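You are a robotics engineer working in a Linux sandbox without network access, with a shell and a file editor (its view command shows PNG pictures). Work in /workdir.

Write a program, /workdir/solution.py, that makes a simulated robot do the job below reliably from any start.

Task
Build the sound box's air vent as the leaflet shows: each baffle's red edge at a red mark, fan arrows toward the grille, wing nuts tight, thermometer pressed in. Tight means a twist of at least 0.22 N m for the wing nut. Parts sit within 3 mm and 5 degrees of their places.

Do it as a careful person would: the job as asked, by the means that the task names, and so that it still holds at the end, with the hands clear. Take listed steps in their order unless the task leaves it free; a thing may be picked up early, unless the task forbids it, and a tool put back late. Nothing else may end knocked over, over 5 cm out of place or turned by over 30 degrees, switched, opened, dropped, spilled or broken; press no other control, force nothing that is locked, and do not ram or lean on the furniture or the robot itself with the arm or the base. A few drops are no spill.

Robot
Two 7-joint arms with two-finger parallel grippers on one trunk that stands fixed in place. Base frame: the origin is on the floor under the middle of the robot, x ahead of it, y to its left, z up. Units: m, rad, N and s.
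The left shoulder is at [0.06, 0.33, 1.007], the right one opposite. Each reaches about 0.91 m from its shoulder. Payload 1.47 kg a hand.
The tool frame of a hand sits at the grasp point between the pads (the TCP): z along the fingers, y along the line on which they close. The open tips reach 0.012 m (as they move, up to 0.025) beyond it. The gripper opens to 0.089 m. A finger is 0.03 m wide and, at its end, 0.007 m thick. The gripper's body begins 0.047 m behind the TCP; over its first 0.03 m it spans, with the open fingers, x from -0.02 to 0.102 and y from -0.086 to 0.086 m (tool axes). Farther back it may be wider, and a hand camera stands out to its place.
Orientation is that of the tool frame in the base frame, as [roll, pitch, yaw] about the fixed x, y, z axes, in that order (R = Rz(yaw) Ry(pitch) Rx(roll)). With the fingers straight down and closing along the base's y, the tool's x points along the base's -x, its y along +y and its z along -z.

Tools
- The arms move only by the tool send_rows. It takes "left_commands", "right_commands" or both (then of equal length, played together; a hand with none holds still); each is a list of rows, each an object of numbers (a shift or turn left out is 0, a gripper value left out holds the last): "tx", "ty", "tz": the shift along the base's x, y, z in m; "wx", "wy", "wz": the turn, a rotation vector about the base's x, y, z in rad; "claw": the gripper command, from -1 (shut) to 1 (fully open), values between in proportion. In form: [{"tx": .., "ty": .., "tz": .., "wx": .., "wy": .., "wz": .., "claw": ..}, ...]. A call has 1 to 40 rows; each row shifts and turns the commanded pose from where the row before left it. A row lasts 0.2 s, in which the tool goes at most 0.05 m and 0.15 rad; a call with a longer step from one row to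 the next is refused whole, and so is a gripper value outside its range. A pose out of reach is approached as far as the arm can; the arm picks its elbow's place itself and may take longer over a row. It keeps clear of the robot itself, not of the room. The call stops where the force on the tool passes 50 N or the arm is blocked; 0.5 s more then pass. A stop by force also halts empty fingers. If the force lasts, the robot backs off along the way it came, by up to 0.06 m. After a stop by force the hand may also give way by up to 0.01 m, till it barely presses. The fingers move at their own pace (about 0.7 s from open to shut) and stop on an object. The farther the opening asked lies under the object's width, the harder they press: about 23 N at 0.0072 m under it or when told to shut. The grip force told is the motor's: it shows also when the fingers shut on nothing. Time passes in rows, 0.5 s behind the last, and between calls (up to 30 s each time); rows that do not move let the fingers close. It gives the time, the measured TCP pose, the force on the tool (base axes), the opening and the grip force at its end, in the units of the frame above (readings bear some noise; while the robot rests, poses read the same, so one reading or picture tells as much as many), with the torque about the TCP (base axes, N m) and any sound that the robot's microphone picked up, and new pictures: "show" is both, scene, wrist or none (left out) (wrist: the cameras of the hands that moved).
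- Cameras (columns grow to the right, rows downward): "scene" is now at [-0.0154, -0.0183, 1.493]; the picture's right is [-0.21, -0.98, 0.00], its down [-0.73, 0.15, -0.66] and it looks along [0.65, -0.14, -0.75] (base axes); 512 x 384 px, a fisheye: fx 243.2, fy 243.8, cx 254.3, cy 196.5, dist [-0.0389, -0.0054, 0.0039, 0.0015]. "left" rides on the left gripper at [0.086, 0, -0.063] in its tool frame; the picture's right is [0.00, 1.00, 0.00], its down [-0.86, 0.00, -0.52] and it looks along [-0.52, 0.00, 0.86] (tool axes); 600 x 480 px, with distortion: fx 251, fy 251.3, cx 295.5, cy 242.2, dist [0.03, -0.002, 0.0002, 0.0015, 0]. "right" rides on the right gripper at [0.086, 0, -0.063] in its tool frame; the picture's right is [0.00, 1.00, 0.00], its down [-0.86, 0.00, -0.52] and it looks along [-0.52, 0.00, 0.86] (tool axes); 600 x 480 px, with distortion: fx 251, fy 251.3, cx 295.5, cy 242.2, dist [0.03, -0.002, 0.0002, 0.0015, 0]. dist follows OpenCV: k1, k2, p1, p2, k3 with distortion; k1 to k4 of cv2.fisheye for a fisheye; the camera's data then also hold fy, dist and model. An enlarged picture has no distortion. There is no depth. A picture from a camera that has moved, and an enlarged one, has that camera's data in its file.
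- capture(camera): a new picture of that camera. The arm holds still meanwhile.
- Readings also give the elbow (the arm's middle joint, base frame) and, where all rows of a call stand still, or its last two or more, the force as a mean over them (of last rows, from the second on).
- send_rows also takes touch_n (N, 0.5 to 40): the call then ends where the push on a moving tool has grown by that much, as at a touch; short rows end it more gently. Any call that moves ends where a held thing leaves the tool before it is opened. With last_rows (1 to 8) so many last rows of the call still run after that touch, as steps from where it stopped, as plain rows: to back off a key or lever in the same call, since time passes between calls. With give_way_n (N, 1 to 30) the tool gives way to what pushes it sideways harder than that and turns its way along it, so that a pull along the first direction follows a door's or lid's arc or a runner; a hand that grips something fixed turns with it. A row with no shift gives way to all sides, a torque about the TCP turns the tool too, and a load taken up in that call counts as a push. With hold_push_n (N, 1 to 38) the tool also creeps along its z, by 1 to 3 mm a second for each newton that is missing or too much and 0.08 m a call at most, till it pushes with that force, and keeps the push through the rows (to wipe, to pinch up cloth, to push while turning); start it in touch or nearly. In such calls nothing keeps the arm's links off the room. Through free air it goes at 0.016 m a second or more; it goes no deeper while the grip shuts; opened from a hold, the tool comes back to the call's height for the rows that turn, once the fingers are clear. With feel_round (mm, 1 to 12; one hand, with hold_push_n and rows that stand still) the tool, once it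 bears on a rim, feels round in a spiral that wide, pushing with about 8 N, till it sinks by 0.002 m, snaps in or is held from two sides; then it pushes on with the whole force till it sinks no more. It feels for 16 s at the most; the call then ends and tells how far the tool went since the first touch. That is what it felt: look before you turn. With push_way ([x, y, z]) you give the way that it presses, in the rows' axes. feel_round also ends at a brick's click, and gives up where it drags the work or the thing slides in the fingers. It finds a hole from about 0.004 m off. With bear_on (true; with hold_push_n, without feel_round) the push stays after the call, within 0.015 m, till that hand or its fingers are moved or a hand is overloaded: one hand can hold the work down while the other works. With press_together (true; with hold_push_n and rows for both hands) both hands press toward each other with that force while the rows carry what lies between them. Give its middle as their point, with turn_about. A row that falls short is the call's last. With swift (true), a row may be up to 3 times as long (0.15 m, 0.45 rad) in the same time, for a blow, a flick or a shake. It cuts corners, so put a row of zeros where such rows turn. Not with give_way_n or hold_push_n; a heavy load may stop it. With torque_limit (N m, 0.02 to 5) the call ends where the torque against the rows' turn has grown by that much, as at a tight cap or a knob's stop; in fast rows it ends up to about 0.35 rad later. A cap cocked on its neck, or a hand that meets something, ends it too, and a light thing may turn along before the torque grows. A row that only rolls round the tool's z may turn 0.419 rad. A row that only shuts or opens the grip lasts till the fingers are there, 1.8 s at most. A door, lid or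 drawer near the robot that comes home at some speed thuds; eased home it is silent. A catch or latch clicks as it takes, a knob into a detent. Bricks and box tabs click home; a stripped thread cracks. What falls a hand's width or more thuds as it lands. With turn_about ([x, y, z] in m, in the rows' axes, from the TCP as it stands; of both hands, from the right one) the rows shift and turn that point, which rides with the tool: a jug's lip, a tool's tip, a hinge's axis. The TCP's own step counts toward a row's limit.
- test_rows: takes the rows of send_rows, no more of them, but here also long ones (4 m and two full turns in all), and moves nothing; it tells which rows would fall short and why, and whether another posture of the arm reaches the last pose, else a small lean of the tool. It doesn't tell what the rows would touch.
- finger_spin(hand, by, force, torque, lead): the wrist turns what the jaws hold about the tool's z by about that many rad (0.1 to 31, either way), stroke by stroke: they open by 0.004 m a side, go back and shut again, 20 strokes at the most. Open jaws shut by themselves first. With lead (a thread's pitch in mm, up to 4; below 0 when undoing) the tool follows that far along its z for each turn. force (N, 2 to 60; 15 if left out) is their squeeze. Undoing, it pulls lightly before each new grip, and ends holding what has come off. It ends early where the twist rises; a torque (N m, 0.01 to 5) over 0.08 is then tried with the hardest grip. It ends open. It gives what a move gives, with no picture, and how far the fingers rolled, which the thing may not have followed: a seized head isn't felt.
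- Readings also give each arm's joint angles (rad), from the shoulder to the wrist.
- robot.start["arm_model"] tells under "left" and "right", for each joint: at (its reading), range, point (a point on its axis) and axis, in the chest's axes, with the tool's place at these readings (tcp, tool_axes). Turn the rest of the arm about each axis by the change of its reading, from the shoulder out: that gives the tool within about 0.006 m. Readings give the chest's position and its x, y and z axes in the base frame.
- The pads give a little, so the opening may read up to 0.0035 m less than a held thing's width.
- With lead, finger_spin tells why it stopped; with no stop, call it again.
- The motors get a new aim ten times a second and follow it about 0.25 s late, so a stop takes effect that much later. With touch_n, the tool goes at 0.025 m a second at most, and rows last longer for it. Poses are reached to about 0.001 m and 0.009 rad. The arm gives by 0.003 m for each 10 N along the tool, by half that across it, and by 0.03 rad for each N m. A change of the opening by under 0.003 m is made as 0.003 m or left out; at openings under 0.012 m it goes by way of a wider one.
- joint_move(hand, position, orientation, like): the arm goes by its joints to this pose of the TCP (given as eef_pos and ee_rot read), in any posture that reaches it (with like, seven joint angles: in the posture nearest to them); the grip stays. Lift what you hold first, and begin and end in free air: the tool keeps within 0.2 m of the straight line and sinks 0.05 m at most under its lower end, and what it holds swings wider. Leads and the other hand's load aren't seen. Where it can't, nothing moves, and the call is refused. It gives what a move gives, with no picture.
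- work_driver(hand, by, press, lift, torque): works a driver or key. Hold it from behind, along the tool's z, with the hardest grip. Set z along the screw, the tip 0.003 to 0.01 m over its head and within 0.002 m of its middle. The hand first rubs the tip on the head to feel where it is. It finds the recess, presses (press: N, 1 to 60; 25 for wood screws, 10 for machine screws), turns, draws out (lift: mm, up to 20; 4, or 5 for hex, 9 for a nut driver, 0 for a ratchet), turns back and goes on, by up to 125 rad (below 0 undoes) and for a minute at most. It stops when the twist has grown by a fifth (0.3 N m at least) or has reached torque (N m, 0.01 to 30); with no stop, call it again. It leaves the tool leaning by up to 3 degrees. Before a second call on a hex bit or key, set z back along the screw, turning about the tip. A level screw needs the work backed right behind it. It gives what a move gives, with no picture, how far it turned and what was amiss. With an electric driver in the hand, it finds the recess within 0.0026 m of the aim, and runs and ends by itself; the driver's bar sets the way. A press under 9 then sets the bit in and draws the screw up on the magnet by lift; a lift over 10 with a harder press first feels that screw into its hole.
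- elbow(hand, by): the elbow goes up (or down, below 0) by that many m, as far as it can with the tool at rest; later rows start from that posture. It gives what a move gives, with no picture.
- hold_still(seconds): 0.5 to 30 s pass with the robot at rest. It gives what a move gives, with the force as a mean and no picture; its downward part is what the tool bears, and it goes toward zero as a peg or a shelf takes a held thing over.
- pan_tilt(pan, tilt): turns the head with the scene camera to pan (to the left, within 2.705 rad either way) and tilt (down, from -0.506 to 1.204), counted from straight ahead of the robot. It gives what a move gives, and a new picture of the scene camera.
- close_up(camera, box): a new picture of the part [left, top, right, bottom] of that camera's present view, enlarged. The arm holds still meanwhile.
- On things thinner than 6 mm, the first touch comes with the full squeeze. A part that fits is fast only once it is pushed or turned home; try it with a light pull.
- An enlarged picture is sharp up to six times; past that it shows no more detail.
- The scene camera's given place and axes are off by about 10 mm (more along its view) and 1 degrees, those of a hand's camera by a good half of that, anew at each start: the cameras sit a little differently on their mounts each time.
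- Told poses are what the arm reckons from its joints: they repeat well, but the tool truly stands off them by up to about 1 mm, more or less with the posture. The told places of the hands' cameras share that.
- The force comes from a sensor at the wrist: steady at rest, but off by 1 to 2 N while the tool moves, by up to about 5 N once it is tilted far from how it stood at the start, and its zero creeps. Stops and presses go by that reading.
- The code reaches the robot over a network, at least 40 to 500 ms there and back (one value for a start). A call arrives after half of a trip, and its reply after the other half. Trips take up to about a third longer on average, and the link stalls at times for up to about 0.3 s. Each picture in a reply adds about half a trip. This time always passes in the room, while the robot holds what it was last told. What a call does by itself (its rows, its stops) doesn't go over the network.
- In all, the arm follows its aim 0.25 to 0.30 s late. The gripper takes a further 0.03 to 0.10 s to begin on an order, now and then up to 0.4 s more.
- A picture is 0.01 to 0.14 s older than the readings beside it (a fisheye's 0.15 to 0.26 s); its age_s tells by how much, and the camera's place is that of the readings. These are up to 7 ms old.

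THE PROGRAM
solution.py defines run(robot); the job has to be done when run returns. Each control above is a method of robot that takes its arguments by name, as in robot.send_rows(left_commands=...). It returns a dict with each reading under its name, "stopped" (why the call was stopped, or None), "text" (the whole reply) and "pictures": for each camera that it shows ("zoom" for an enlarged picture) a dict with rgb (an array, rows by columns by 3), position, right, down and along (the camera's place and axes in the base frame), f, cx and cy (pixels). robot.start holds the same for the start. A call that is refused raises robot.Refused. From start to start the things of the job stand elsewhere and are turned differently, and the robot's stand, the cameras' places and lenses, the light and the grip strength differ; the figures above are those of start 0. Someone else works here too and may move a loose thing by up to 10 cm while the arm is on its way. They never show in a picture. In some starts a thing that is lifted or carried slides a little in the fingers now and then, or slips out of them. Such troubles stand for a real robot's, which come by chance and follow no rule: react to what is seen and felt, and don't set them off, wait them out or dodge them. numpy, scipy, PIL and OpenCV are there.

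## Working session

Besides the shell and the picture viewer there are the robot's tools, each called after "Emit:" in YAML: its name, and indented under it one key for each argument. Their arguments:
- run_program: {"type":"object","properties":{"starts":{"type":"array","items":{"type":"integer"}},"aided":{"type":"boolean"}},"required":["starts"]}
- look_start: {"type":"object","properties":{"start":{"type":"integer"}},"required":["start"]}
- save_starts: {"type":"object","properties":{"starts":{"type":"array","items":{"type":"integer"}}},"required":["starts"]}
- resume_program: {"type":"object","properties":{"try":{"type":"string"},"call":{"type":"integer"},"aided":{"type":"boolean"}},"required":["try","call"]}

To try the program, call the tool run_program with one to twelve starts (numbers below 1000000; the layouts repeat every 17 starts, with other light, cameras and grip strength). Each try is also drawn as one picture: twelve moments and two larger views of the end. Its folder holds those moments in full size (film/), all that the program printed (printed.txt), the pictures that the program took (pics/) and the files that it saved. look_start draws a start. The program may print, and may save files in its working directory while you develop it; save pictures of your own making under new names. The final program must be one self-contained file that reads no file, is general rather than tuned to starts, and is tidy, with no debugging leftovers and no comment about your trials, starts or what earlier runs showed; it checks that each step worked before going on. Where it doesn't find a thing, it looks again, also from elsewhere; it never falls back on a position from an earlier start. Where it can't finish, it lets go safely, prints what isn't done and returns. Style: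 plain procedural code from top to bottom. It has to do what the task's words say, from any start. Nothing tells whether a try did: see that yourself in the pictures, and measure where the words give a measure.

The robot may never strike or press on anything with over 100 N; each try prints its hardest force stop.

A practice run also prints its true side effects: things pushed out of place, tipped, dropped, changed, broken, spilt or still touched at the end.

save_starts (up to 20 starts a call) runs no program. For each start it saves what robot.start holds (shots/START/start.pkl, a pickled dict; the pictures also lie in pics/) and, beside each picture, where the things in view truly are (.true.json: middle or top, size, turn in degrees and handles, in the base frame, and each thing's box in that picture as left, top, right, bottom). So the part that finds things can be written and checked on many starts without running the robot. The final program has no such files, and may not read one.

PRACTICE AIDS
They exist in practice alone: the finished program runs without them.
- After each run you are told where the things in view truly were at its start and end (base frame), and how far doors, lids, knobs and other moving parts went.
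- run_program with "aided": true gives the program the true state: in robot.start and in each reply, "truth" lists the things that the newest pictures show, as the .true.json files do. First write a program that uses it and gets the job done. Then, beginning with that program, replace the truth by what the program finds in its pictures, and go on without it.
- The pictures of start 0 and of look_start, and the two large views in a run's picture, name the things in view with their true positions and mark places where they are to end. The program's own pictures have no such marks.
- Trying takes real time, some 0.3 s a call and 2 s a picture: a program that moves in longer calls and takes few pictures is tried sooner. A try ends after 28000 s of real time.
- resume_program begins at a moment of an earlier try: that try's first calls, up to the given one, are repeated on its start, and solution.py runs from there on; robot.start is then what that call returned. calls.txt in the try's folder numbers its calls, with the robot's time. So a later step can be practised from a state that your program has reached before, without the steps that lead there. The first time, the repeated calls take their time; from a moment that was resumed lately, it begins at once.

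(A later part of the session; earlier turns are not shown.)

```bash
cd /workdir; cat dev/p9_job.py dev/x_log.py dev/x_nut.py dev/x_resume.py
```

```text
# ---------------------------------------------------------------- the job

def is_at(name, seat, within, lever=0.0):
    return name in PLACE and min(apart(T, PLACE["duct"] @ seat, lever) for T in PLACE[name] @ symmetries(name)) < within


def confirm(name, hand, seat):
    """Checks that a part that was let go sits in its seat, and counts it as built in."""
    PLACE[name] = PLACE["duct"] @ seat
    if not follow(name, close_view(hand, around(name, 0.015)), 1.5) or not is_at(name, seat, 4.5 * MM, 0.01):
        raise Trouble("the %s does not sit in its place" % kind(name))
    BUILT[name] = seat


def stud_stretch(poses):
    """How far an upright hand has to stretch for the farther stud, with the duct at each of the poses."""
    return np.max([np.min([stretch_needed(hand, poses @ shift(x * MM, 0, 0.187) @ pointing_down(0.0)) for hand in HANDS], 0)
                   for x in STUDS], 0)


def draw_duct_near():
    """Slides the duct a little toward the robot, if a stud is too far off for turning a nut on it."""
    if "lid" in BUILT or stud_stretch(PLACE["duct"]) < 0.624:
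        return
    steps = np.array(list(itertools.product(np.arange(-0.14, 0.001, 0.005), np.arange(-0.06, 0.061, 0.01), [0], [0], [0],
                                            np.radians(np.arange(-16, 17, 2)))))
    goals = nudge(PLACE["duct"], steps[np.argsort(np.linalg.norm(steps * [1, 1, 1, 0, 0, 0.2], axis=1))])
    if not slide("duct", goals[stud_stretch(goals) < 0.615][:400]):
        raise Trouble("there is no room to draw the duct within reach")
    if not follow("duct", close_view("scene", around("duct", 0.02))) or stud_stretch(PLACE["duct"]) > 0.624:
        raise Trouble("the duct did not come along")


def put_in(names, seats, lift):
    for name, seat in itertools.product(names, seats):
        if is_at(name, seat, 3 * MM, 0.01):
            BUILT[name] = seat
            return
    plan = fetch(names, seats, lift)
    put_down(plan)
    confirm(plan["name"], plan["hand"], plan["seat"])


def put_in_plate(names, x, yaws):
    put_in(names, shift(x * MM, 0, (9 + PLATES[kind(names[0])][1]) * MM) @ turn("z", yaws), 0.105)


def put_on_lid():
    put_in(["lid"], shift(z=[0.105]), 0.03)
    SHAPES["duct"] = shape("closed duct")
    for name in BUILT:
        del PLACE[name]


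def wrist_angle(hand):
    return joints(hand)[6] * joint_signs(hand)[6]


def roll(hand, angle, sink=0.0, **options):
    """Turns the upright hand clockwise, as seen from above."""
    return send(hand, rows_for(np.array([0, 0, -sink, 0, 0, -angle]), sweep=0.4) + [STILL], **options)


def sight_stud(plan):
    """Where a stud's top is, by two pictures half a turn of the wrist apart."""
    sight_duct(plan)
    hand, stud, views = plan["hand"], PLACE["duct"] @ plan["seat"], []
    glide(hand, hand_pose(plan, plan["lift"]))
    first = wrist_angle(hand)
    for angle in (np.pi / 2, -np.pi / 2):
        roll(hand, angle - wrist_angle(hand))
        views.append(close_view(hand, around("stud", 0.01, stud)))
    roll(hand, first - wrist_angle(hand))
    return fit("stud", stud, views, play((1.5, 1.5, 1.0), 0))[0]


def caught(hand):
    """Whether the held nut stays on its stud under a light pull."""
    height = tool(hand)[2, 3]
    if not send(hand, [{"tz": 0.5 * MM}] * 8 + [STILL], touch_n=2):
        send(hand, [{"tz": 1.2 * MM}, STILL, STILL])
    return tool(hand)[2, 3] < height + 0.25 * MM


def find_thread(plan):
    """Sets the held nut on its stud, in wider and wider rings round where that was seen."""
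    hand, stud = plan["hand"], sight_stud(plan)
    at = shift(*(stud - AIM[hand] @ HELD[hand][1])[:3, 3]) @ AIM[hand]
    for radius, count in ((0.0, 1), (1.1, 4), (2.2, 8), (3.6, 12)):
        for angle in spread(0, 2 * np.pi, 2 * np.pi / count):
            spot = at @ shift(radius * MM * np.cos(angle), radius * MM * np.sin(angle))
            if glide(hand, shift(z=4 * MM) @ spot, 0.003, touch_n=4) and glide(hand, shift(z=-6 * MM) @ spot, 0.001, touch_n=3):
                raise Trouble("the wing nut went past its stud")
            check_hold(plan)
            at[2, 3] = tool(hand)[2, 3]
            if caught(hand):
                return
    raise Trouble("the wing nut does not find its stud")


def pull_tight(hand):
    """Turns on slowly. Tells whether the twist has grown well past what counts as tight."""
    for _ in range(16):
        send(hand, [{"wz": -0.03}] * 2 + [STILL] * 2)
        if NOW[hand + "_wrist_torque"][2] > 0.35:
            return True
    return False


def run_down(plan):
    """Turns a nut down its stud by half turns of the wrist till it is tight."""
    hand, seated = plan["hand"], TABLE + 0.114 + plan["grasp"][2, 3]
    plan["fast"] = True
    send(hand, [{"tz": -1.5 * MM}])
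    height = tool(hand)[2, 3]
    for _ in range(24):
        if wrist_angle(hand) > 1.0:
            height = np.clip(height - 0.35 * MM, seated + 1.5 * MM, seated + 7 * MM)
            jaws(hand, 0.048)
            roll(hand, -np.pi, tool(hand)[2, 3] - height)
            jaws(hand, 0.0)
            check_hold(plan)
        if not roll(hand, np.pi / 2 - wrist_angle(hand), 0.4 * MM, torque_limit=0.12) and pull_tight(hand):
            return
    raise Trouble("the wing nut does not get tight")


def nut_seat(name, x, z):
    """A place on a stud, with the heading that a nut has now."""
    return shift(x * MM, 0, z * MM) @ turn("z", heading(PLACE[name][:, 0]) - heading(PLACE["duct"][:, 0]))


def next_stud():
    """A stud on which a nut has been started, and that nut; else the free stud farthest from the loose nuts."""
    free = [x for x in STUDS if not any(name in BUILT and is_at(name, shift(x * MM, 0, 0.12), 0.02) for name in NUTS)]
    loose = [name for name in NUTS if name not in BUILT]
    for x, name in itertools.product(free, loose):
        if is_at(name, shift(x * MM, 0, 0.12), 8 * MM):
            return x, name
    return max(free, key=lambda x: apart(PLACE["duct"] @ shift(x * MM), PLACE[loose[0]], 0.0)), None


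def screw_on_nut():
    x, name = next_stud()
    if not name:
        plan = fetch(NUTS, shift(x * MM, 0, 0.12) @ turn("z", np.arange(0, 360, 30)), 0.03)
        find_thread(plan)
        let_go(plan)
        name = plan["name"]
        PLACE[name] = PLACE["duct"] @ nut_seat(name, x, 119.5)
    both_wings = [(shift(z=36.5 * MM) @ pointing_down(np.array([0.0, 180.0])), 3 * MM, 17 * MM, 0.0)]
    plan = best_option(grasp_options(name, PLACE[name], None, [PLACE[name]], 0.0, both_wings))
    if not plan or not take_hold(plan):
        raise Trouble("the wing nut on the stud could not be gripped")
    run_down(plan)
    let_go(plan)
    confirm(name, plan["hand"], nut_seat(name, x, 114))


def press_in_thermometer():
    seat = shift(THERMOMETER_HOLE * MM, 0, 0.126)
    if not is_at("thermometer", seat, 8 * MM):
        put_down(fetch(["thermometer"], shift(z=7 * MM) @ seat @ turn("z", np.arange(0, 360, 30)), 0.065))
    PLACE["thermometer"] = PLACE["duct"] @ seat
    hand, at = reach_for("thermometer", PLACE["thermometer"][:3, 3] + 6 * MM * UP, [0, 5, 10, 15])
    if not hand:
        raise Trouble("no hand reaches the thermometer's dial")
    glide(hand, shift(z=-3 * MM) @ at, 0.002, touch_n=3)
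    pressed = abs(tool(hand)[2, 3] - at[2, 3] - 3 * MM) < 5.5 * MM
    if pressed:
        send(hand, [STILL] * 30, hold_push_n=30, push_way=[0, 0, -1])
        pressed = "snap" in str(NOW.get("heard")) or (force(hand)[2] > 25 and tool(hand)[2, 3] < at[2, 3] + 3.5 * MM)
    glide(hand, shift(z=LIFT) @ at)
    jaws(hand, 0.089)
    if not pressed:
        raise Trouble("the thermometer did not go home")
    confirm("thermometer", hand, seat)


def tidy_up():
    """Slides back what was moved aside."""
    for name in list(HOME):
        if name not in PLACE or not slide(name, [HOME[name]]):
            raise Trouble("the %s does not go back" % name)
        del HOME[name]


STEPS = ([("the %s is not in its slot" % name, put_in_plate, ([name], x, [0.0] if name == "fan" else [0.0, 180.0]))
          for name, x in SLOTS.items()]
         + [("a baffle is not in its slot", put_in_plate, (BAFFLES, x, [90.0 - 90.0 * wall])) for x, wall in RED_MARKS]
         + [("the lid is not on", put_on_lid, ())]
         + [("a wing nut is not tight", screw_on_nut, ())] * len(STUDS)
         + [("the thermometer is not pressed in", press_in_thermometer, ()),
            ("the nut holder may be out of its place", tidy_up, ())])


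def start_afresh(attempt):
    """Frees the hands and looks at everything anew."""
    empty_hands()
    plan = NOW.pop("plan", None)
    if plan and plan["name"] in PLACE:
        FAILED.append(plan["from"] @ plan["grasp"])
        DOUBT.setdefault(plan["name"], middle_of(plan["name"]))
    if not NOW.get("calibrated"):
        calibrate(attempt)
    survey()


def persist(step, arguments, tries=6):
    """Does a step, and after trouble tries it again. Tells whether it is done."""
    for attempt in range(tries):
        try:
            if attempt or not PLACE:
                start_afresh(attempt)
            else:
                tidy_up()
            for name in PARTS:
                if name not in BUILT and (name in DOUBT or name not in PLACE):
                    look_for(name)
            draw_duct_near()
            step(*arguments)
            return True
        except (Trouble, NOW["robot"].Refused) as trouble:
            print("Trouble:", trouble)
    return False


def stand_back():
    for step, arguments in [(empty_hands, ())] * 2 + [(park, (hand,)) for hand in HANDS]:
        try:
            step(*arguments)
        except (Trouble, NOW["robot"].Refused) as trouble:
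            print("Trouble:", trouble)


def run(robot):
    NOW.update(robot.start, robot=robot)
    LENS.update(robot.start["pictures"])
    MOUNT["scene"] = np.eye(4)
    for hand in HANDS:
        AIM[hand], MOUNT[hand] = tool(hand), inverse(tool(hand)) @ told_pose(LENS[hand])
    left = list(STEPS)
    while left and persist(*left[0][1:]):
        left.pop(0)
    stand_back()
    print("Not done: " + "; ".join(text for text, _, _ in left) if left else "The air vent is built.")


import warnings;warnings.filterwarnings('ignore','Gimbal')
import resource,pickle,os,sys,time as _time,copy as _copy,traceback
sys.path.insert(0,'/workdir/tools')
import lay as _lay
_LOGF=[];_TRUE={}
def log(*a):
    if not _LOGF: _LOGF.append(open('log.txt','a'))
    print('[%s %.0f]'%(NOW.get('_n'),NOW.get('time',0)),*a,file=_LOGF[0],flush=True)
def fmt(T): return '(%.1f %.1f %.1f | %.1f %.1f %.1f)'%(*(T[:3,3]*1e3),*Rotation.from_matrix(T[:3,:3]).as_euler('xyz',degrees=True))
def fst(e): return '(%.1f %.1f %.1f | %.1f %.1f %.1f)'%(*(e[:3]*1e3),*np.degrees(e[3:]))
_NAMES={'duct':'plywood duct','lid':'duct lid','baffle':'baffle board','filter':'dust filter','grille':'green grille','fan':'fan','wing nut':'wing nut','thermometer':'dial thermometer','nut holder':'wing nut holder'}
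_MID={'duct':.06,'lid':.0165,'wing nut':.0095,'thermometer':-.033,'nut holder':.03}
def terr(name,T):
    c=carry(T,np.array([[0,0,_MID.get(kind(name),0)]]))[0]
    L=[t for t in NOW.get('truth') or [] if t['name']==_NAMES.get(kind(name))]
    if not L: return ''
    t=min(L,key=lambda t:np.linalg.norm(c-t['centre']))
    return 'ERR(%.1f %.1f %.1f yaw %.0f tilt %.0f/%s)'%(*((c-t['centre'])*1e3),(heading(T[:,0])-t['yaw']+90)%180-90,np.degrees(np.arccos(np.clip(T[2,2],-1,1))),t['tilt'])
_STATE=('AIM','LENS','MOUNT','PLACE','BUILT','HELD','DOUBT','HOME','TABLE_COLOUR','TABLE_RIM')
def _state(skip=()): return dict({k:_copy.deepcopy(globals()[k]) for k in _STATE if k not in skip},now={k:v for k,v in NOW.items() if k not in('robot','pictures')},closed='lid' in BUILT and 'lid' not in PLACE)
def _keep(v):
    os.makedirs('views',exist_ok=True);v['n']=NOW['_n'];v['k']=NOW['_k']
    pickle.dump(dict(_state(('LENS',)),view=dict({k:x for k,x in v.items() if k!='rgb'},png=cv2.imencode('.png',v['rgb'])[1] if v['rgb'].shape[1]>1000 else None)),open('views/%03d.pkl'%NOW['_n'],'wb'));return v
_call=call
def call(control,**a):
    NOW['_n']=NOW.get('_n',0)+1
    NOW['_k']=NOW.get('_k',0)+(control=='close_up')
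    try: r=_call(control,**a)
    except Exception as e: log('REFUSED',control,e);raise
    h=a.get('hand') or ('left' if 'left_commands' in a else 'right' if 'right_commands' in a else None) or NOW.get('_h','right');NOW['_h']=h
    if control!='close_up':
        log('  .',control[:5],h[0],{k:v for k,v in a.items() if k not in('left_commands','right_commands','hand','position','orientation','like','seconds')} or '',fmt(tool(h)),'F',force(h).tolist(),'M',NOW[h+'_wrist_torque'],'w %.1f'%(opening(h)*1e3),'g',NOW[h+'_grasp_force'],'STOP '+str(r['stopped']).replace('; the commanded pose is now the measured one','') if r['stopped'] else '',r.get('heard') or '')
    return r
def _wrap(name,after):
    f=globals()[name]
    def g(*a,**k):
        t=_time.time();pre=_copy.copy(PLACE);r=f(*a,**k);after(r,pre,_time.time()-t,*a,**k);return r
    globals()[name]=g
def _who(): return [f.name for f in traceback.extract_stack() if f.name not in('g','<lambda>','_who','_fit')][-1]
def _fit(r,pre,t,name,T,views,steps):
    w=_who()
    if w not in('search','match'): log('fit',w,name,[(v['camera'][0],v.get('n')) for v in views],'share %.2f'%r[1],'d',fst(between(T,r[0])),terr(name,r[0]))
_wrap('fit',_fit);_wrap('match',lambda r,pre,t,name,T,views,*a:_fit(r,pre,t,name,T,views,0))
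_wrap('close_view',lambda r,*a:_keep(r));_wrap('head_view',lambda r,*a:_keep(r))
_wrap('follow',lambda r,pre,t,name,view,*a:r or log('FOLLOW',name,False))
_wrap('search',lambda r,pre,t,name,views,*a,**k:log('SEARCH',name,[v.get('n') for v in views],['%.2f'%m for _,m in r[:3]],fmt(r[0][0]),terr(name,r[0][0]),'%.1fs'%t))
_wrap('choose_route',lambda p,pre,t,*a:p and log('PLAN','HANDOVER'*bool(p.get('taker'))+'LIFTOUT'*bool(p.get('anyhow')),p['name'],p['hand'],'to',p['base'],'cost %.1f'%p['cost'],'grasp',fmt(p['grasp']),'%.1fs'%t))
_wrap('fit_mount',lambda r,pre,t,hand,views,p:log('MOUNT',hand,r,fst(between(inverse(views[0]['carrier'])@told_pose(views[0]),MOUNT[hand])),fmt(PLACE['duct']),terr('duct',PLACE['duct'])))
_wrap('lower',lambda r,pre,t,plan:log('LOWER',plan['name'],'%.1f'%(r*1e3)))
def _tinit(self,*a): Exception.__init__(self,*a);log('TROUBLE',*a);pickle.dump(dict(_state(('LENS',)),loc={k:v for k,v in sys._getframe(1).f_locals.items() if k not in('view','views')}),open('trouble_%d.pkl'%NOW.get('_n',0),'wb'))
Trouble.__init__=_tinit
def _step(k,f):
    def g(*a):
        log('STEP',k,f.__name__,a,'real %.0f cpu %.0f MB %d'%(_time.time()-_T0,_time.process_time(),resource.getrusage(0).ru_maxrss/1024));pickle.dump(_state(),open('step%d_%d.pkl'%(k,NOW.get('_n',0)),'wb'));return f(*a)
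    return g
_T0=_time.time()
STEPS=[(t,_step(k,f),a) for k,(t,f,a) in enumerate(STEPS)]
_wrap('slide',lambda r,pre,t,name,g:log('SLIDE',name,r,fst(between(pre[name],PLACE[name]))))
_wrap('drag_out',lambda r,pre,t,name:log('DRAG',name,fst(between(pre[name],PLACE[name]))))

def _drop(plan,spot,rng,leans=(50,70),sd=.03):
    hand,name=plan['hand'],plan['name'];g=inverse(HELD[hand][1])
    for _ in range(400):
        p=spot+[*rng.normal(size=2)*sd,0]
        if name in NUTS and gap_to('nut holder',PLACE['nut holder'],np.r_[p[:2],TABLE+.03][None,None],0.)[0]<-.012 and rng.random()<.8: continue
        T=turn('z',heading(p-shoulder(hand))+rng.uniform(-40,40))@turn('y',-rng.uniform(*leans))@pointing_down(rng.uniform(-60,60))@inverse(g);T[:3,3]=p
        if clearance(carry(T,shape(name)['hull'])[None],0.)[0]>.008 and np.isfinite(grasp_cost(hand,name,T,g[None],plan['width']+.03,0.,.01)[0]) and posture_for(hand,[T@g]): break
    else: raise Trouble('no drop pose')
    go_near(hand,[T@g]);HELD.pop(hand);jaws(hand,plan['width']+.03);glide(hand,AIM[hand]@shift(z=-.05));DOUBT[name]=PLACE.pop(name)[:3,3];NOW.pop('plan');log('RESULT dropped',name,p.round(3))
def _get():
    x=min(STUDS,key=lambda x:(PLACE['duct']@shift(x*MM))[1,3])
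    return fetch([NOW['_nut']],shift(x*MM,0,.12)@turn('z',np.arange(0,360,30)),.03)
def _cycle(k):
    plan=_get();close_view(plan['hand'],around(plan['name'],.03));log('RESULT holds',k,terr(plan['name'],PLACE[plan['name']]))
    if k==4 or HOME:
        put_down(dict(plan,seat=shift(-plan['seat'][0,3]*.35,0,-.006)@plan['seat']));tidy_up()
        if k==4: return
        plan=_get()
    H=PLACE['nut holder']
    _drop(plan,(H@shift(np.sign((inverse(H)@PLACE['duct'])[0,3])*.045,0,.085))[:3,3],np.random.default_rng([k,int(PLACE['duct'][0,3]*1e3)]))
def _safe(k):
    if not persist(_cycle,(k,),4):
        log('RESULT lost',k);empty_hands()
        n=NOW['_nut'];BUILT[n]=np.eye(4);PLACE.pop(n,0);DOUBT.pop(n,0)
        if all(n in BUILT for n in NUTS): return False
        NOW['_nut']=[n for n in NUTS if n not in BUILT][0]
        persist(_cycle,(k,),2)
    return True
STEPS[:]=STEPS[:3]+[STEPS[7]];_sb=stand_back
def stand_back():
    NOW['_nut']=min(NUTS,key=lambda n:apart(PLACE[n],PLACE['duct'],0))
    for k in range(5):
        pickle.dump(_state(),open('cycle%d_%d.pkl'%(k,NOW['_n']),'wb'))
        if not _safe(k): break
    _sb()

def _load(robot,f):
    S=pickle.load(open(f,'rb'));S.pop('loc',0);NOW.update(S.pop('now'));NOW.update(robot.start,robot=robot,_k=0)
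    if S.pop('closed'): SHAPES['duct']=shape('closed duct')
    for k,x in S.items(): (globals()[k].update if isinstance(x,dict) else globals()[k].extend)(x)
```

```bash
cd /workdir; for s in 1 5 6 9 14; do echo "=== $s"; grep "RESULT\|TROUBLE\|PLAN\|SLIDE\|DRAG" runs/039_start$s/log.txt | cut -c1-150 | tail -42; done
```

```text
=== 1
[75 172] PLAN  filter right to duct cost 0.7 grasp (0.0 -18.0 40.0 | 180.0 0.0 -90.0) 1.8s
[99 220] PLAN  fan right to duct cost 0.4 grasp (0.0 0.5 39.0 | 180.0 -5.0 -90.0) 0.7s
[126 276] PLAN  grille right to duct cost 0.8 grasp (0.0 0.5 51.0 | 180.0 -5.0 -90.0) 0.5s
[151 319] PLAN  lid right to duct cost 0.3 grasp (-0.0 -0.0 36.5 | 180.0 0.0 180.0) 0.1s
[176 354] PLAN  wing nut 2 right to duct cost 0.4 grasp (24.5 -0.0 28.2 | 180.0 0.0 180.0) 0.6s
[191 378] RESULT holds 0 ERR(-0.0 0.3 0.2 yaw 0 tilt 0/0)
[199 388] RESULT dropped wing nut 2 [ 0.572 -0.386  0.815]
[214 407] PLAN LIFTOUT wing nut 2 right to None cost 2.4 grasp (-10.1 18.0 -7.3 | 61.0 -26.8 20.6) 3.4s
[247 467] PLAN  wing nut 2 right to None cost 7.6 grasp (0.0 25.9 12.6 | 0.0 -69.0 90.0) 1.9s
[285 540] PLAN  wing nut 2 right to duct cost 0.4 grasp (24.5 -0.0 28.2 | 180.0 0.0 180.0) 1.0s
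[299 565] RESULT holds 1 ERR(0.2 0.9 -1.0 yaw 0 tilt 0/0)
[305 575] RESULT dropped wing nut 2 [ 0.605 -0.371  0.815]
[321 595] PLAN  wing nut 2 right to duct cost 0.3 grasp (24.5 -0.0 28.2 | 180.0 0.0 180.0) 0.5s
[335 622] RESULT holds 2 ERR(0.2 -0.4 0.1 yaw 0 tilt 0/0)
[341 632] RESULT dropped wing nut 2 [ 0.583 -0.362  0.815]
[445 901] PLAN LIFTOUT wing nut 2 right to None cost 2.2 grasp (4.1 -0.0 -13.1 | -9.6 -0.5 56.7) 1.5s
[451 922] TROUBLE the wing nut is not where it was
[526 1149] SLIDE nut holder True (77.0 -136.2 -0.1 | -0.0 0.2 -0.8)
[538 1164] PLAN LIFTOUT wing nut 2 right to None cost 2.2 grasp (-2.2 1.9 -13.4 | -0.4 0.3 142.6) 1.1s
[781 1713] PLAN LIFTOUT wing nut 2 right to None cost 2.2 grasp (-2.6 1.2 -13.3 | 1.0 -2.3 148.1) 3.9s
[815 1795] PLAN LIFTOUT wing nut 2 right to None cost 2.2 grasp (-11.5 3.5 -13.4 | 0.2 -0.2 162.8) 3.2s
[1088 2442] PLAN LIFTOUT wing nut 2 right to None cost 2.2 grasp (20.0 -3.7 19.2 | 96.9 -73.3 -97.2) 4.0s
[1120 2507] PLAN LIFTOUT wing nut 2 right to None cost 2.2 grasp (7.1 0.7 -13.4 | 0.8 -0.4 3.4) 4.0s
[1365 3136] PLAN LIFTOUT wing nut 2 right to None cost 2.2 grasp (7.3 0.4 -13.3 | 0.1 -0.8 2.5) 4.1s
[1399 3218] TROUBLE the wing nut could not be taken the right way
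[1446 3389] PLAN LIFTOUT wing nut 2 right to None cost 2.2 grasp (-10.8 2.6 -13.9 | 2.8 -2.6 -8.4) 3.1s
[1480 3476] PLAN LIFTOUT wing nut 2 right to None cost 2.2 grasp (-11.7 -2.0 -13.5 | 0.3 -0.4 10.3) 4.4s
[1724 4063] PLAN LIFTOUT wing nut 2 right to None cost 2.2 grasp (-13.5 -1.5 -12.4 | 1.7 4.5 8.9) 2.9s
[1755 4128] PLAN LIFTOUT wing nut 2 right to None cost 2.2 grasp (-12.0 -2.0 -13.3 | 0.0 0.4 9.3) 3.9s
[1787 4206] PLAN LIFTOUT wing nut 2 right to None cost 2.2 grasp (5.9 6.9 -13.4 | 0.2 -0.4 49.1) 2.6s
[1816 4269] PLAN  wing nut 2 right to None cost 8.2 grasp (-0.0 25.9 12.6 | 0.0 69.0 -90.0) 0.9s
[1852 4328] TROUBLE the wing nut could not be taken the right way
[1874 4386] PLAN  wing nut 2 right to duct cost 0.5 grasp (-24.5 0.0 28.2 | 180.0 0.0 0.0) 0.4s
[1888 4412] RESULT holds 3 ERR(-0.0 -0.2 -0.3 yaw -1 tilt 0/0)
[1906 4449] SLIDE nut holder True (-83.0 139.2 0.3 | 0.6 0.2 -0.0)
[1906 4449] PLAN  wing nut 2 right to duct cost 0.4 grasp (-24.5 -0.0 28.2 | 180.0 0.0 180.0) 0.2s
[1928 4483] RESULT dropped wing nut 2 [ 0.657 -0.331  0.814]
[1941 4498] PLAN LIFTOUT wing nut 2 right to None cost 3.5 grasp (-7.1 26.6 10.6 | 69.2 62.3 -12.0) 1.3s
[1974 4567] PLAN  wing nut 2 right to None cost 7.9 grasp (0.0 25.9 12.6 | 0.0 -69.0 90.0) 1.7s
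[2013 4662] PLAN  wing nut 2 right to duct cost 0.5 grasp (24.5 -0.0 28.2 | 180.0 0.0 180.0) 0.3s
[2027 4687] RESULT holds 4 ERR(-0.0 -0.1 -0.3 yaw 0 tilt 0/0)
=== 5
[459 1133] DRAG grille (0.0 -30.0 0.0 | 0.0 0.0 0.0)
[485 1207] DRAG grille (0.0 -30.0 0.0 | 0.0 0.0 0.0)
[511 1273] DRAG grille (0.0 -30.0 0.0 | 0.0 0.0 0.0)
[537 1341] DRAG grille (-5.2 -29.5 0.0 | 0.0 0.0 0.0)
[563 1411] DRAG grille (-5.2 -29.5 0.0 | 0.0 0.0 0.0)
[578 1434] TROUBLE the grille could not be taken the right way
[602 1514] DRAG grille (5.2 -29.5 0.0 | 0.0 0.0 0.0)
[628 1583] DRAG grille (-5.2 -29.5 0.0 | 0.0 0.0 0.0)
[656 1654] DRAG grille (-5.2 -29.5 0.0 | 0.0 0.0 0.0)
[682 1731] DRAG grille (0.0 -30.0 0.0 | 0.0 0.0 0.0)
[708 1808] DRAG grille (0.0 -30.0 0.0 | 0.0 0.0 0.0)
[734 1883] DRAG grille (-5.2 -29.5 0.0 | 0.0 0.0 0.0)
[749 1907] TROUBLE the grille could not be taken the right way
[749 1907] PLAN  wing nut 2 right to duct cost 0.4 grasp (-24.5 0.0 28.2 | 180.0 0.0 0.0) 0.2s
[765 1947] RESULT holds 0 ERR(0.1 0.1 -1.1 yaw 0 tilt 0/0)
[771 1958] RESULT dropped wing nut 2 [ 0.686 -0.282  0.812]
[786 1978] PLAN LIFTOUT wing nut 2 right to None cost 2.5 grasp (-2.4 -21.6 -5.5 | -30.8 -63.1 -60.5) 0.7s
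[819 2046] PLAN  wing nut 2 left to None cost 8.7 grasp (-0.0 -25.9 12.6 | 0.0 -69.0 -90.0) 1.8s
[854 2135] PLAN  wing nut 2 right to duct cost 0.8 grasp (24.5 -0.0 28.2 | 180.0 0.0 180.0) 0.3s
[868 2173] RESULT holds 1 ERR(0.5 0.7 -0.5 yaw -0 tilt 0/1)
[874 2183] RESULT dropped wing nut 2 [ 0.678 -0.259  0.812]
[889 2201] PLAN LIFTOUT wing nut 2 right to None cost 2.4 grasp (-6.9 -13.4 30.3 | 180.0 -14.0 62.9) 1.1s
[922 2264] PLAN  wing nut 2 right to duct cost 0.8 grasp (24.5 -0.0 28.2 | 180.0 0.0 180.0) 0.2s
[938 2296] RESULT holds 2 ERR(0.8 0.2 1.2 yaw 0 tilt 0/3)
[943 2306] RESULT dropped wing nut 2 [ 0.679 -0.232  0.812]
[969 2353] SLIDE nut holder True (39.5 -4.6 1.5 | 0.0 0.3 -2.3)
[982 2368] PLAN  wing nut 2 right to duct cost 0.6 grasp (-24.5 -0.0 28.2 | 180.0 0.0 180.0) 0.3s
[996 2397] RESULT holds 3 ERR(-0.0 -0.1 -1.6 yaw 0 tilt 0/0)
[1013 2432] SLIDE nut holder True (-40.3 5.4 0.6 | -0.0 -0.3 2.2)
[1013 2432] PLAN  wing nut 2 right to duct cost 0.6 grasp (-24.5 0.0 28.2 | 180.0 0.0 0.0) 0.2s
[1020 2442] TROUBLE the wing nut is not where it was
[1045 2500] TROUBLE no hand can bring the wing nut to its place
[1056 2538] TROUBLE no hand can bring the wing nut to its place
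[1067 2576] TROUBLE no hand can bring the wing nut to its place
[1067 2576] RESULT lost 3
[1067 2576] PLAN  wing nut 1 right to duct cost 0.3 grasp (-24.5 0.0 28.2 | 180.0 0.0 0.0) 0.3s
[1077 2625] TROUBLE the wing nut slipped out of the fingers
[1103 2685] PLAN  wing nut 1 right to duct cost 0.6 grasp (24.5 0.0 28.2 | 180.0 0.0 0.0) 0.2s
[1117 2724] RESULT holds 3 ERR(-0.5 0.4 -0.6 yaw 0 tilt 0/2)
[1123 2736] RESULT dropped wing nut 1 [ 0.73  -0.285  0.813]
[1138 2754] PLAN  wing nut 1 right to duct cost 0.6 grasp (24.5 -0.0 28.2 | 180.0 0.0 180.0) 0.2s
[1152 2780] RESULT holds 4 ERR(-0.1 0.8 -0.8 yaw -1 tilt 0/1)
=== 6
[91 222] SLIDE duct True (-18.5 -8.2 0.4 | 0.1 -0.1 -5.9)
[92 222] PLAN  filter right to duct cost 0.7 grasp (0.0 1.6 39.8 | 180.0 -15.0 -90.0) 1.2s
[118 280] PLAN  fan right to duct cost 0.8 grasp (0.0 2.5 38.4 | 180.0 -25.0 -90.0) 0.4s
[143 332] PLAN  grille right to duct cost 1.3 grasp (-0.0 -3.0 39.2 | 180.0 -30.0 90.0) 0.6s
[168 386] PLAN  lid left to duct cost 0.8 grasp (8.6 -0.0 40.1 | 180.0 -20.0 180.0) 0.1s
[193 433] PLAN  wing nut 2 right to duct cost 0.9 grasp (-24.5 -0.0 28.2 | 180.0 0.0 180.0) 0.6s
[210 466] RESULT holds 0 ERR(-0.6 -0.7 -0.8 yaw -1 tilt 0/0)
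[215 476] RESULT dropped wing nut 2 [ 0.739 -0.251  0.814]
[240 530] SLIDE nut holder True (-1.2 -157.8 0.0 | 0.1 -0.0 0.0)
[252 546] PLAN LIFTOUT wing nut 2 right to None cost 2.8 grasp (-8.3 -13.2 30.0 | 179.6 -15.3 58.5) 1.2s
[283 618] PLAN  wing nut 2 right to duct cost 0.6 grasp (-24.5 0.0 28.2 | 180.0 0.0 0.0) 0.4s
[298 649] RESULT holds 1 ERR(-0.4 -0.1 -1.2 yaw -0 tilt 0/0)
[316 692] SLIDE nut holder True (-0.1 159.4 0.3 | -0.0 0.1 -0.2)
[316 692] PLAN  wing nut 2 right to duct cost 0.8 grasp (-24.5 0.0 28.2 | 180.0 0.0 0.0) 0.2s
[337 729] RESULT dropped wing nut 2 [ 0.67  -0.3    0.814]
[352 751] PLAN LIFTOUT wing nut 2 right to None cost 2.4 grasp (10.3 25.8 8.5 | -72.5 48.5 -176.4) 2.6s
[383 813] PLAN  wing nut 2 left to None cost 8.1 grasp (0.0 25.9 12.6 | 0.0 -69.0 90.0) 4.8s
[421 907] PLAN  wing nut 2 right to duct cost 0.6 grasp (24.5 -0.0 28.2 | 180.0 0.0 180.0) 0.2s
[433 934] RESULT holds 2 ERR(-0.9 -0.6 -1.2 yaw 0 tilt 0/0)
[440 948] RESULT dropped wing nut 2 [ 0.645 -0.267  0.814]
[453 967] PLAN LIFTOUT wing nut 2 right to None cost 2.5 grasp (12.9 24.4 10.5 | -87.5 30.0 169.8) 0.7s
[457 986] TROUBLE the wing nut is not where it was
[478 1037] PLAN  wing nut 2 right to None cost 8.4 grasp (-0.0 -25.9 12.6 | 0.0 -69.0 -90.0) 2.5s
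[509 1108] PLAN  wing nut 2 right to duct cost 0.5 grasp (24.5 -0.0 28.2 | 180.0 0.0 180.0) 0.2s
[521 1133] RESULT holds 3 ERR(0.1 -0.3 -0.2 yaw -0 tilt 0/0)
[528 1145] RESULT dropped wing nut 2 [ 0.779 -0.365  0.814]
[541 1163] PLAN LIFTOUT wing nut 2 right to None cost 2.4 grasp (5.6 21.0 -3.4 | 71.5 21.2 7.1) 1.5s
[568 1220] PLAN  wing nut 2 left to None cost 8.0 grasp (0.0 25.9 12.6 | 0.0 -69.0 90.0) 1.8s
[606 1300] PLAN  wing nut 2 right to duct cost 0.5 grasp (24.5 -0.0 28.2 | 180.0 0.0 180.0) 0.2s
[620 1328] RESULT holds 4 ERR(-0.6 0.0 0.1 yaw 0 tilt 0/0)
=== 9
[85 209] SLIDE duct True (-10.0 -0.3 0.2 | -0.1 -0.0 -2.3)
[86 209] PLAN  filter right to duct cost 0.7 grasp (0.0 1.6 39.8 | 180.0 -15.0 -90.0) 1.1s
[113 262] PLAN  fan right to duct cost 1.5 grasp (0.0 3.0 38.2 | 180.0 -30.0 -90.0) 2.4s
[139 319] PLAN  grille right to duct cost 2.3 grasp (-0.0 -3.9 49.6 | 180.0 -40.0 90.0) 0.9s
[164 364] PLAN  lid left to duct cost 1.0 grasp (8.6 -0.0 40.1 | 180.0 -20.0 180.0) 0.1s
[191 407] PLAN  wing nut 2 right to duct cost 0.8 grasp (24.5 -0.0 28.2 | 180.0 0.0 180.0) 0.2s
[208 436] RESULT holds 0 ERR(0.2 0.1 -1.2 yaw 0 tilt 0/0)
[214 447] RESULT dropped wing nut 2 [ 0.724 -0.271  0.814]
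[227 463] PLAN  wing nut 2 right to duct cost 0.9 grasp (24.5 -0.0 31.2 | 180.0 0.0 180.0) 0.5s
[241 491] RESULT holds 1 ERR(0.8 -0.4 -1.3 yaw -0 tilt 0/0)
[247 501] RESULT dropped wing nut 2 [ 0.713 -0.219  0.814]
[274 561] SLIDE nut holder True (19.2 -31.6 0.3 | 0.2 -0.1 0.0)
[287 577] PLAN LIFTOUT wing nut 2 right to None cost 2.6 grasp (10.8 19.8 -2.7 | -77.5 -27.6 173.5) 0.5s
[320 648] PLAN  wing nut 2 right to None cost 8.4 grasp (0.0 25.9 12.6 | 0.0 -69.0 90.0) 3.5s
[356 717] PLAN  wing nut 2 right to duct cost 0.6 grasp (24.5 -0.0 28.2 | 180.0 0.0 180.0) 0.6s
[370 743] RESULT holds 2 ERR(-0.4 -0.6 -0.6 yaw -1 tilt 0/0)
[388 778] SLIDE nut holder True (-19.4 30.9 -0.6 | -0.5 -0.0 0.2)
[388 778] PLAN  wing nut 2 right to duct cost 1.1 grasp (24.5 -0.0 31.2 | 180.0 0.0 180.0) 0.2s
[410 811] RESULT dropped wing nut 2 [ 0.709 -0.258  0.814]
[435 861] SLIDE nut holder True (18.9 -34.1 0.5 | 0.1 0.2 -0.0)
[448 878] PLAN LIFTOUT wing nut 2 right to None cost 2.4 grasp (0.3 0.9 30.3 | 180.0 -14.0 72.5) 2.4s
[458 904] TROUBLE the wing nut slipped out of the fingers
[486 958] PLAN LIFTOUT wing nut 2 right to None cost 2.4 grasp (-4.1 -0.1 30.3 | 180.0 -14.0 1.6) 4.7s
[517 1032] PLAN  wing nut 2 right to duct cost 0.6 grasp (24.5 -0.0 28.2 | 180.0 0.0 180.0) 0.6s
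[532 1064] RESULT holds 3 ERR(-0.2 0.0 -0.5 yaw -0 tilt 0/0)
[550 1100] SLIDE nut holder True (-19.8 40.4 -0.2 | -0.2 0.1 0.2)
[550 1100] PLAN  wing nut 2 right to duct cost 0.9 grasp (24.5 -0.0 28.2 | 180.0 0.0 180.0) 0.4s
[571 1133] RESULT dropped wing nut 2 [ 0.705 -0.258  0.813]
[586 1151] PLAN  wing nut 2 right to None cost 1.3 grasp (17.5 0.0 31.9 | 180.0 -20.0 0.0) 2.1s
[604 1192] PLAN  wing nut 2 right to duct cost 0.5 grasp (-24.5 0.0 28.2 | 180.0 0.0 0.0) 0.5s
[619 1215] RESULT holds 4 ERR(0.6 0.0 -0.6 yaw -1 tilt 0/0)
=== 14
[77 189] PLAN  filter right to duct cost 1.2 grasp (-0.0 -2.5 39.4 | 180.0 -25.0 90.0) 1.1s
[101 237] PLAN  fan right to duct cost 0.4 grasp (-0.0 0.5 39.0 | 180.0 5.0 90.0) 1.4s
[128 293] PLAN  grille right to duct cost 0.7 grasp (0.0 0.0 51.0 | 180.0 0.0 -90.0) 0.4s
[153 333] PLAN  lid right to duct cost 0.2 grasp (2.2 -0.0 37.7 | 180.0 -5.0 180.0) 0.1s
[177 368] PLAN  wing nut 2 right to duct cost 0.4 grasp (24.5 -0.0 28.2 | 180.0 0.0 180.0) 0.4s
[192 390] RESULT holds 0 ERR(-0.0 -0.4 -1.1 yaw -0 tilt 0/1)
[198 399] RESULT dropped wing nut 2 [ 0.652 -0.384  0.814]
[213 417] PLAN LIFTOUT wing nut 2 right to None cost 3.0 grasp (3.6 19.4 0.8 | -64.1 -67.7 148.2) 1.2s
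[247 509] PLAN  wing nut 2 left to None cost 8.0 grasp (0.0 25.9 12.6 | 0.0 -69.0 90.0) 8.7s
[258 547] TROUBLE the fingers did not close on the wing nut
[283 603] PLAN LIFTOUT wing nut 2 right to None cost 2.6 grasp (-7.1 23.8 3.5 | -72.9 -40.7 179.8) 1.1s
[318 670] PLAN  wing nut 2 left to None cost 8.0 grasp (0.0 25.9 12.6 | 0.0 -69.0 90.0) 5.2s
[355 762] PLAN  wing nut 2 right to duct cost 0.5 grasp (24.5 -0.0 28.2 | 180.0 0.0 180.0) 0.7s
[369 791] RESULT holds 1 ERR(0.4 0.2 -1.2 yaw -1 tilt 0/0)
[376 800] RESULT dropped wing nut 2 [ 0.674 -0.367  0.814]
[392 818] PLAN  wing nut 2 right to duct cost 0.3 grasp (24.5 -0.0 28.2 | 180.0 0.0 180.0) 1.3s
[406 843] RESULT holds 2 ERR(-0.4 0.0 -1.1 yaw 0 tilt 0/0)
[413 853] RESULT dropped wing nut 2 [ 0.66  -0.36   0.814]
[430 872] PLAN LIFTOUT wing nut 2 right to None cost 2.5 grasp (2.0 15.0 30.3 | 180.0 -14.1 -97.8) 0.9s
[436 886] TROUBLE the wing nut is not where it was
[460 939] PLAN LIFTOUT wing nut 2 right to None cost 3.0 grasp (-1.6 -11.9 29.1 | -180.0 7.0 -97.9) 1.2s
[496 1006] PLAN  wing nut 2 right to duct cost 0.4 grasp (-24.5 -0.0 28.2 | 180.0 0.0 180.0) 0.7s
[514 1045] RESULT holds 3 ERR(-0.4 -0.4 -0.3 yaw 0 tilt 0/0)
[520 1055] RESULT dropped wing nut 2 [ 0.698 -0.325  0.814]
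[532 1068] PLAN LIFTOUT wing nut 2 right to None cost 2.6 grasp (8.9 8.1 28.4 | -179.9 -0.0 42.5) 1.3s
[559 1120] PLAN  wing nut 2 right to duct cost 0.6 grasp (-24.5 -0.0 31.2 | 180.0 0.0 180.0) 0.2s
[572 1146] RESULT holds 4 ERR(0.3 0.9 -2.0 yaw 0 tilt 0/0)
```

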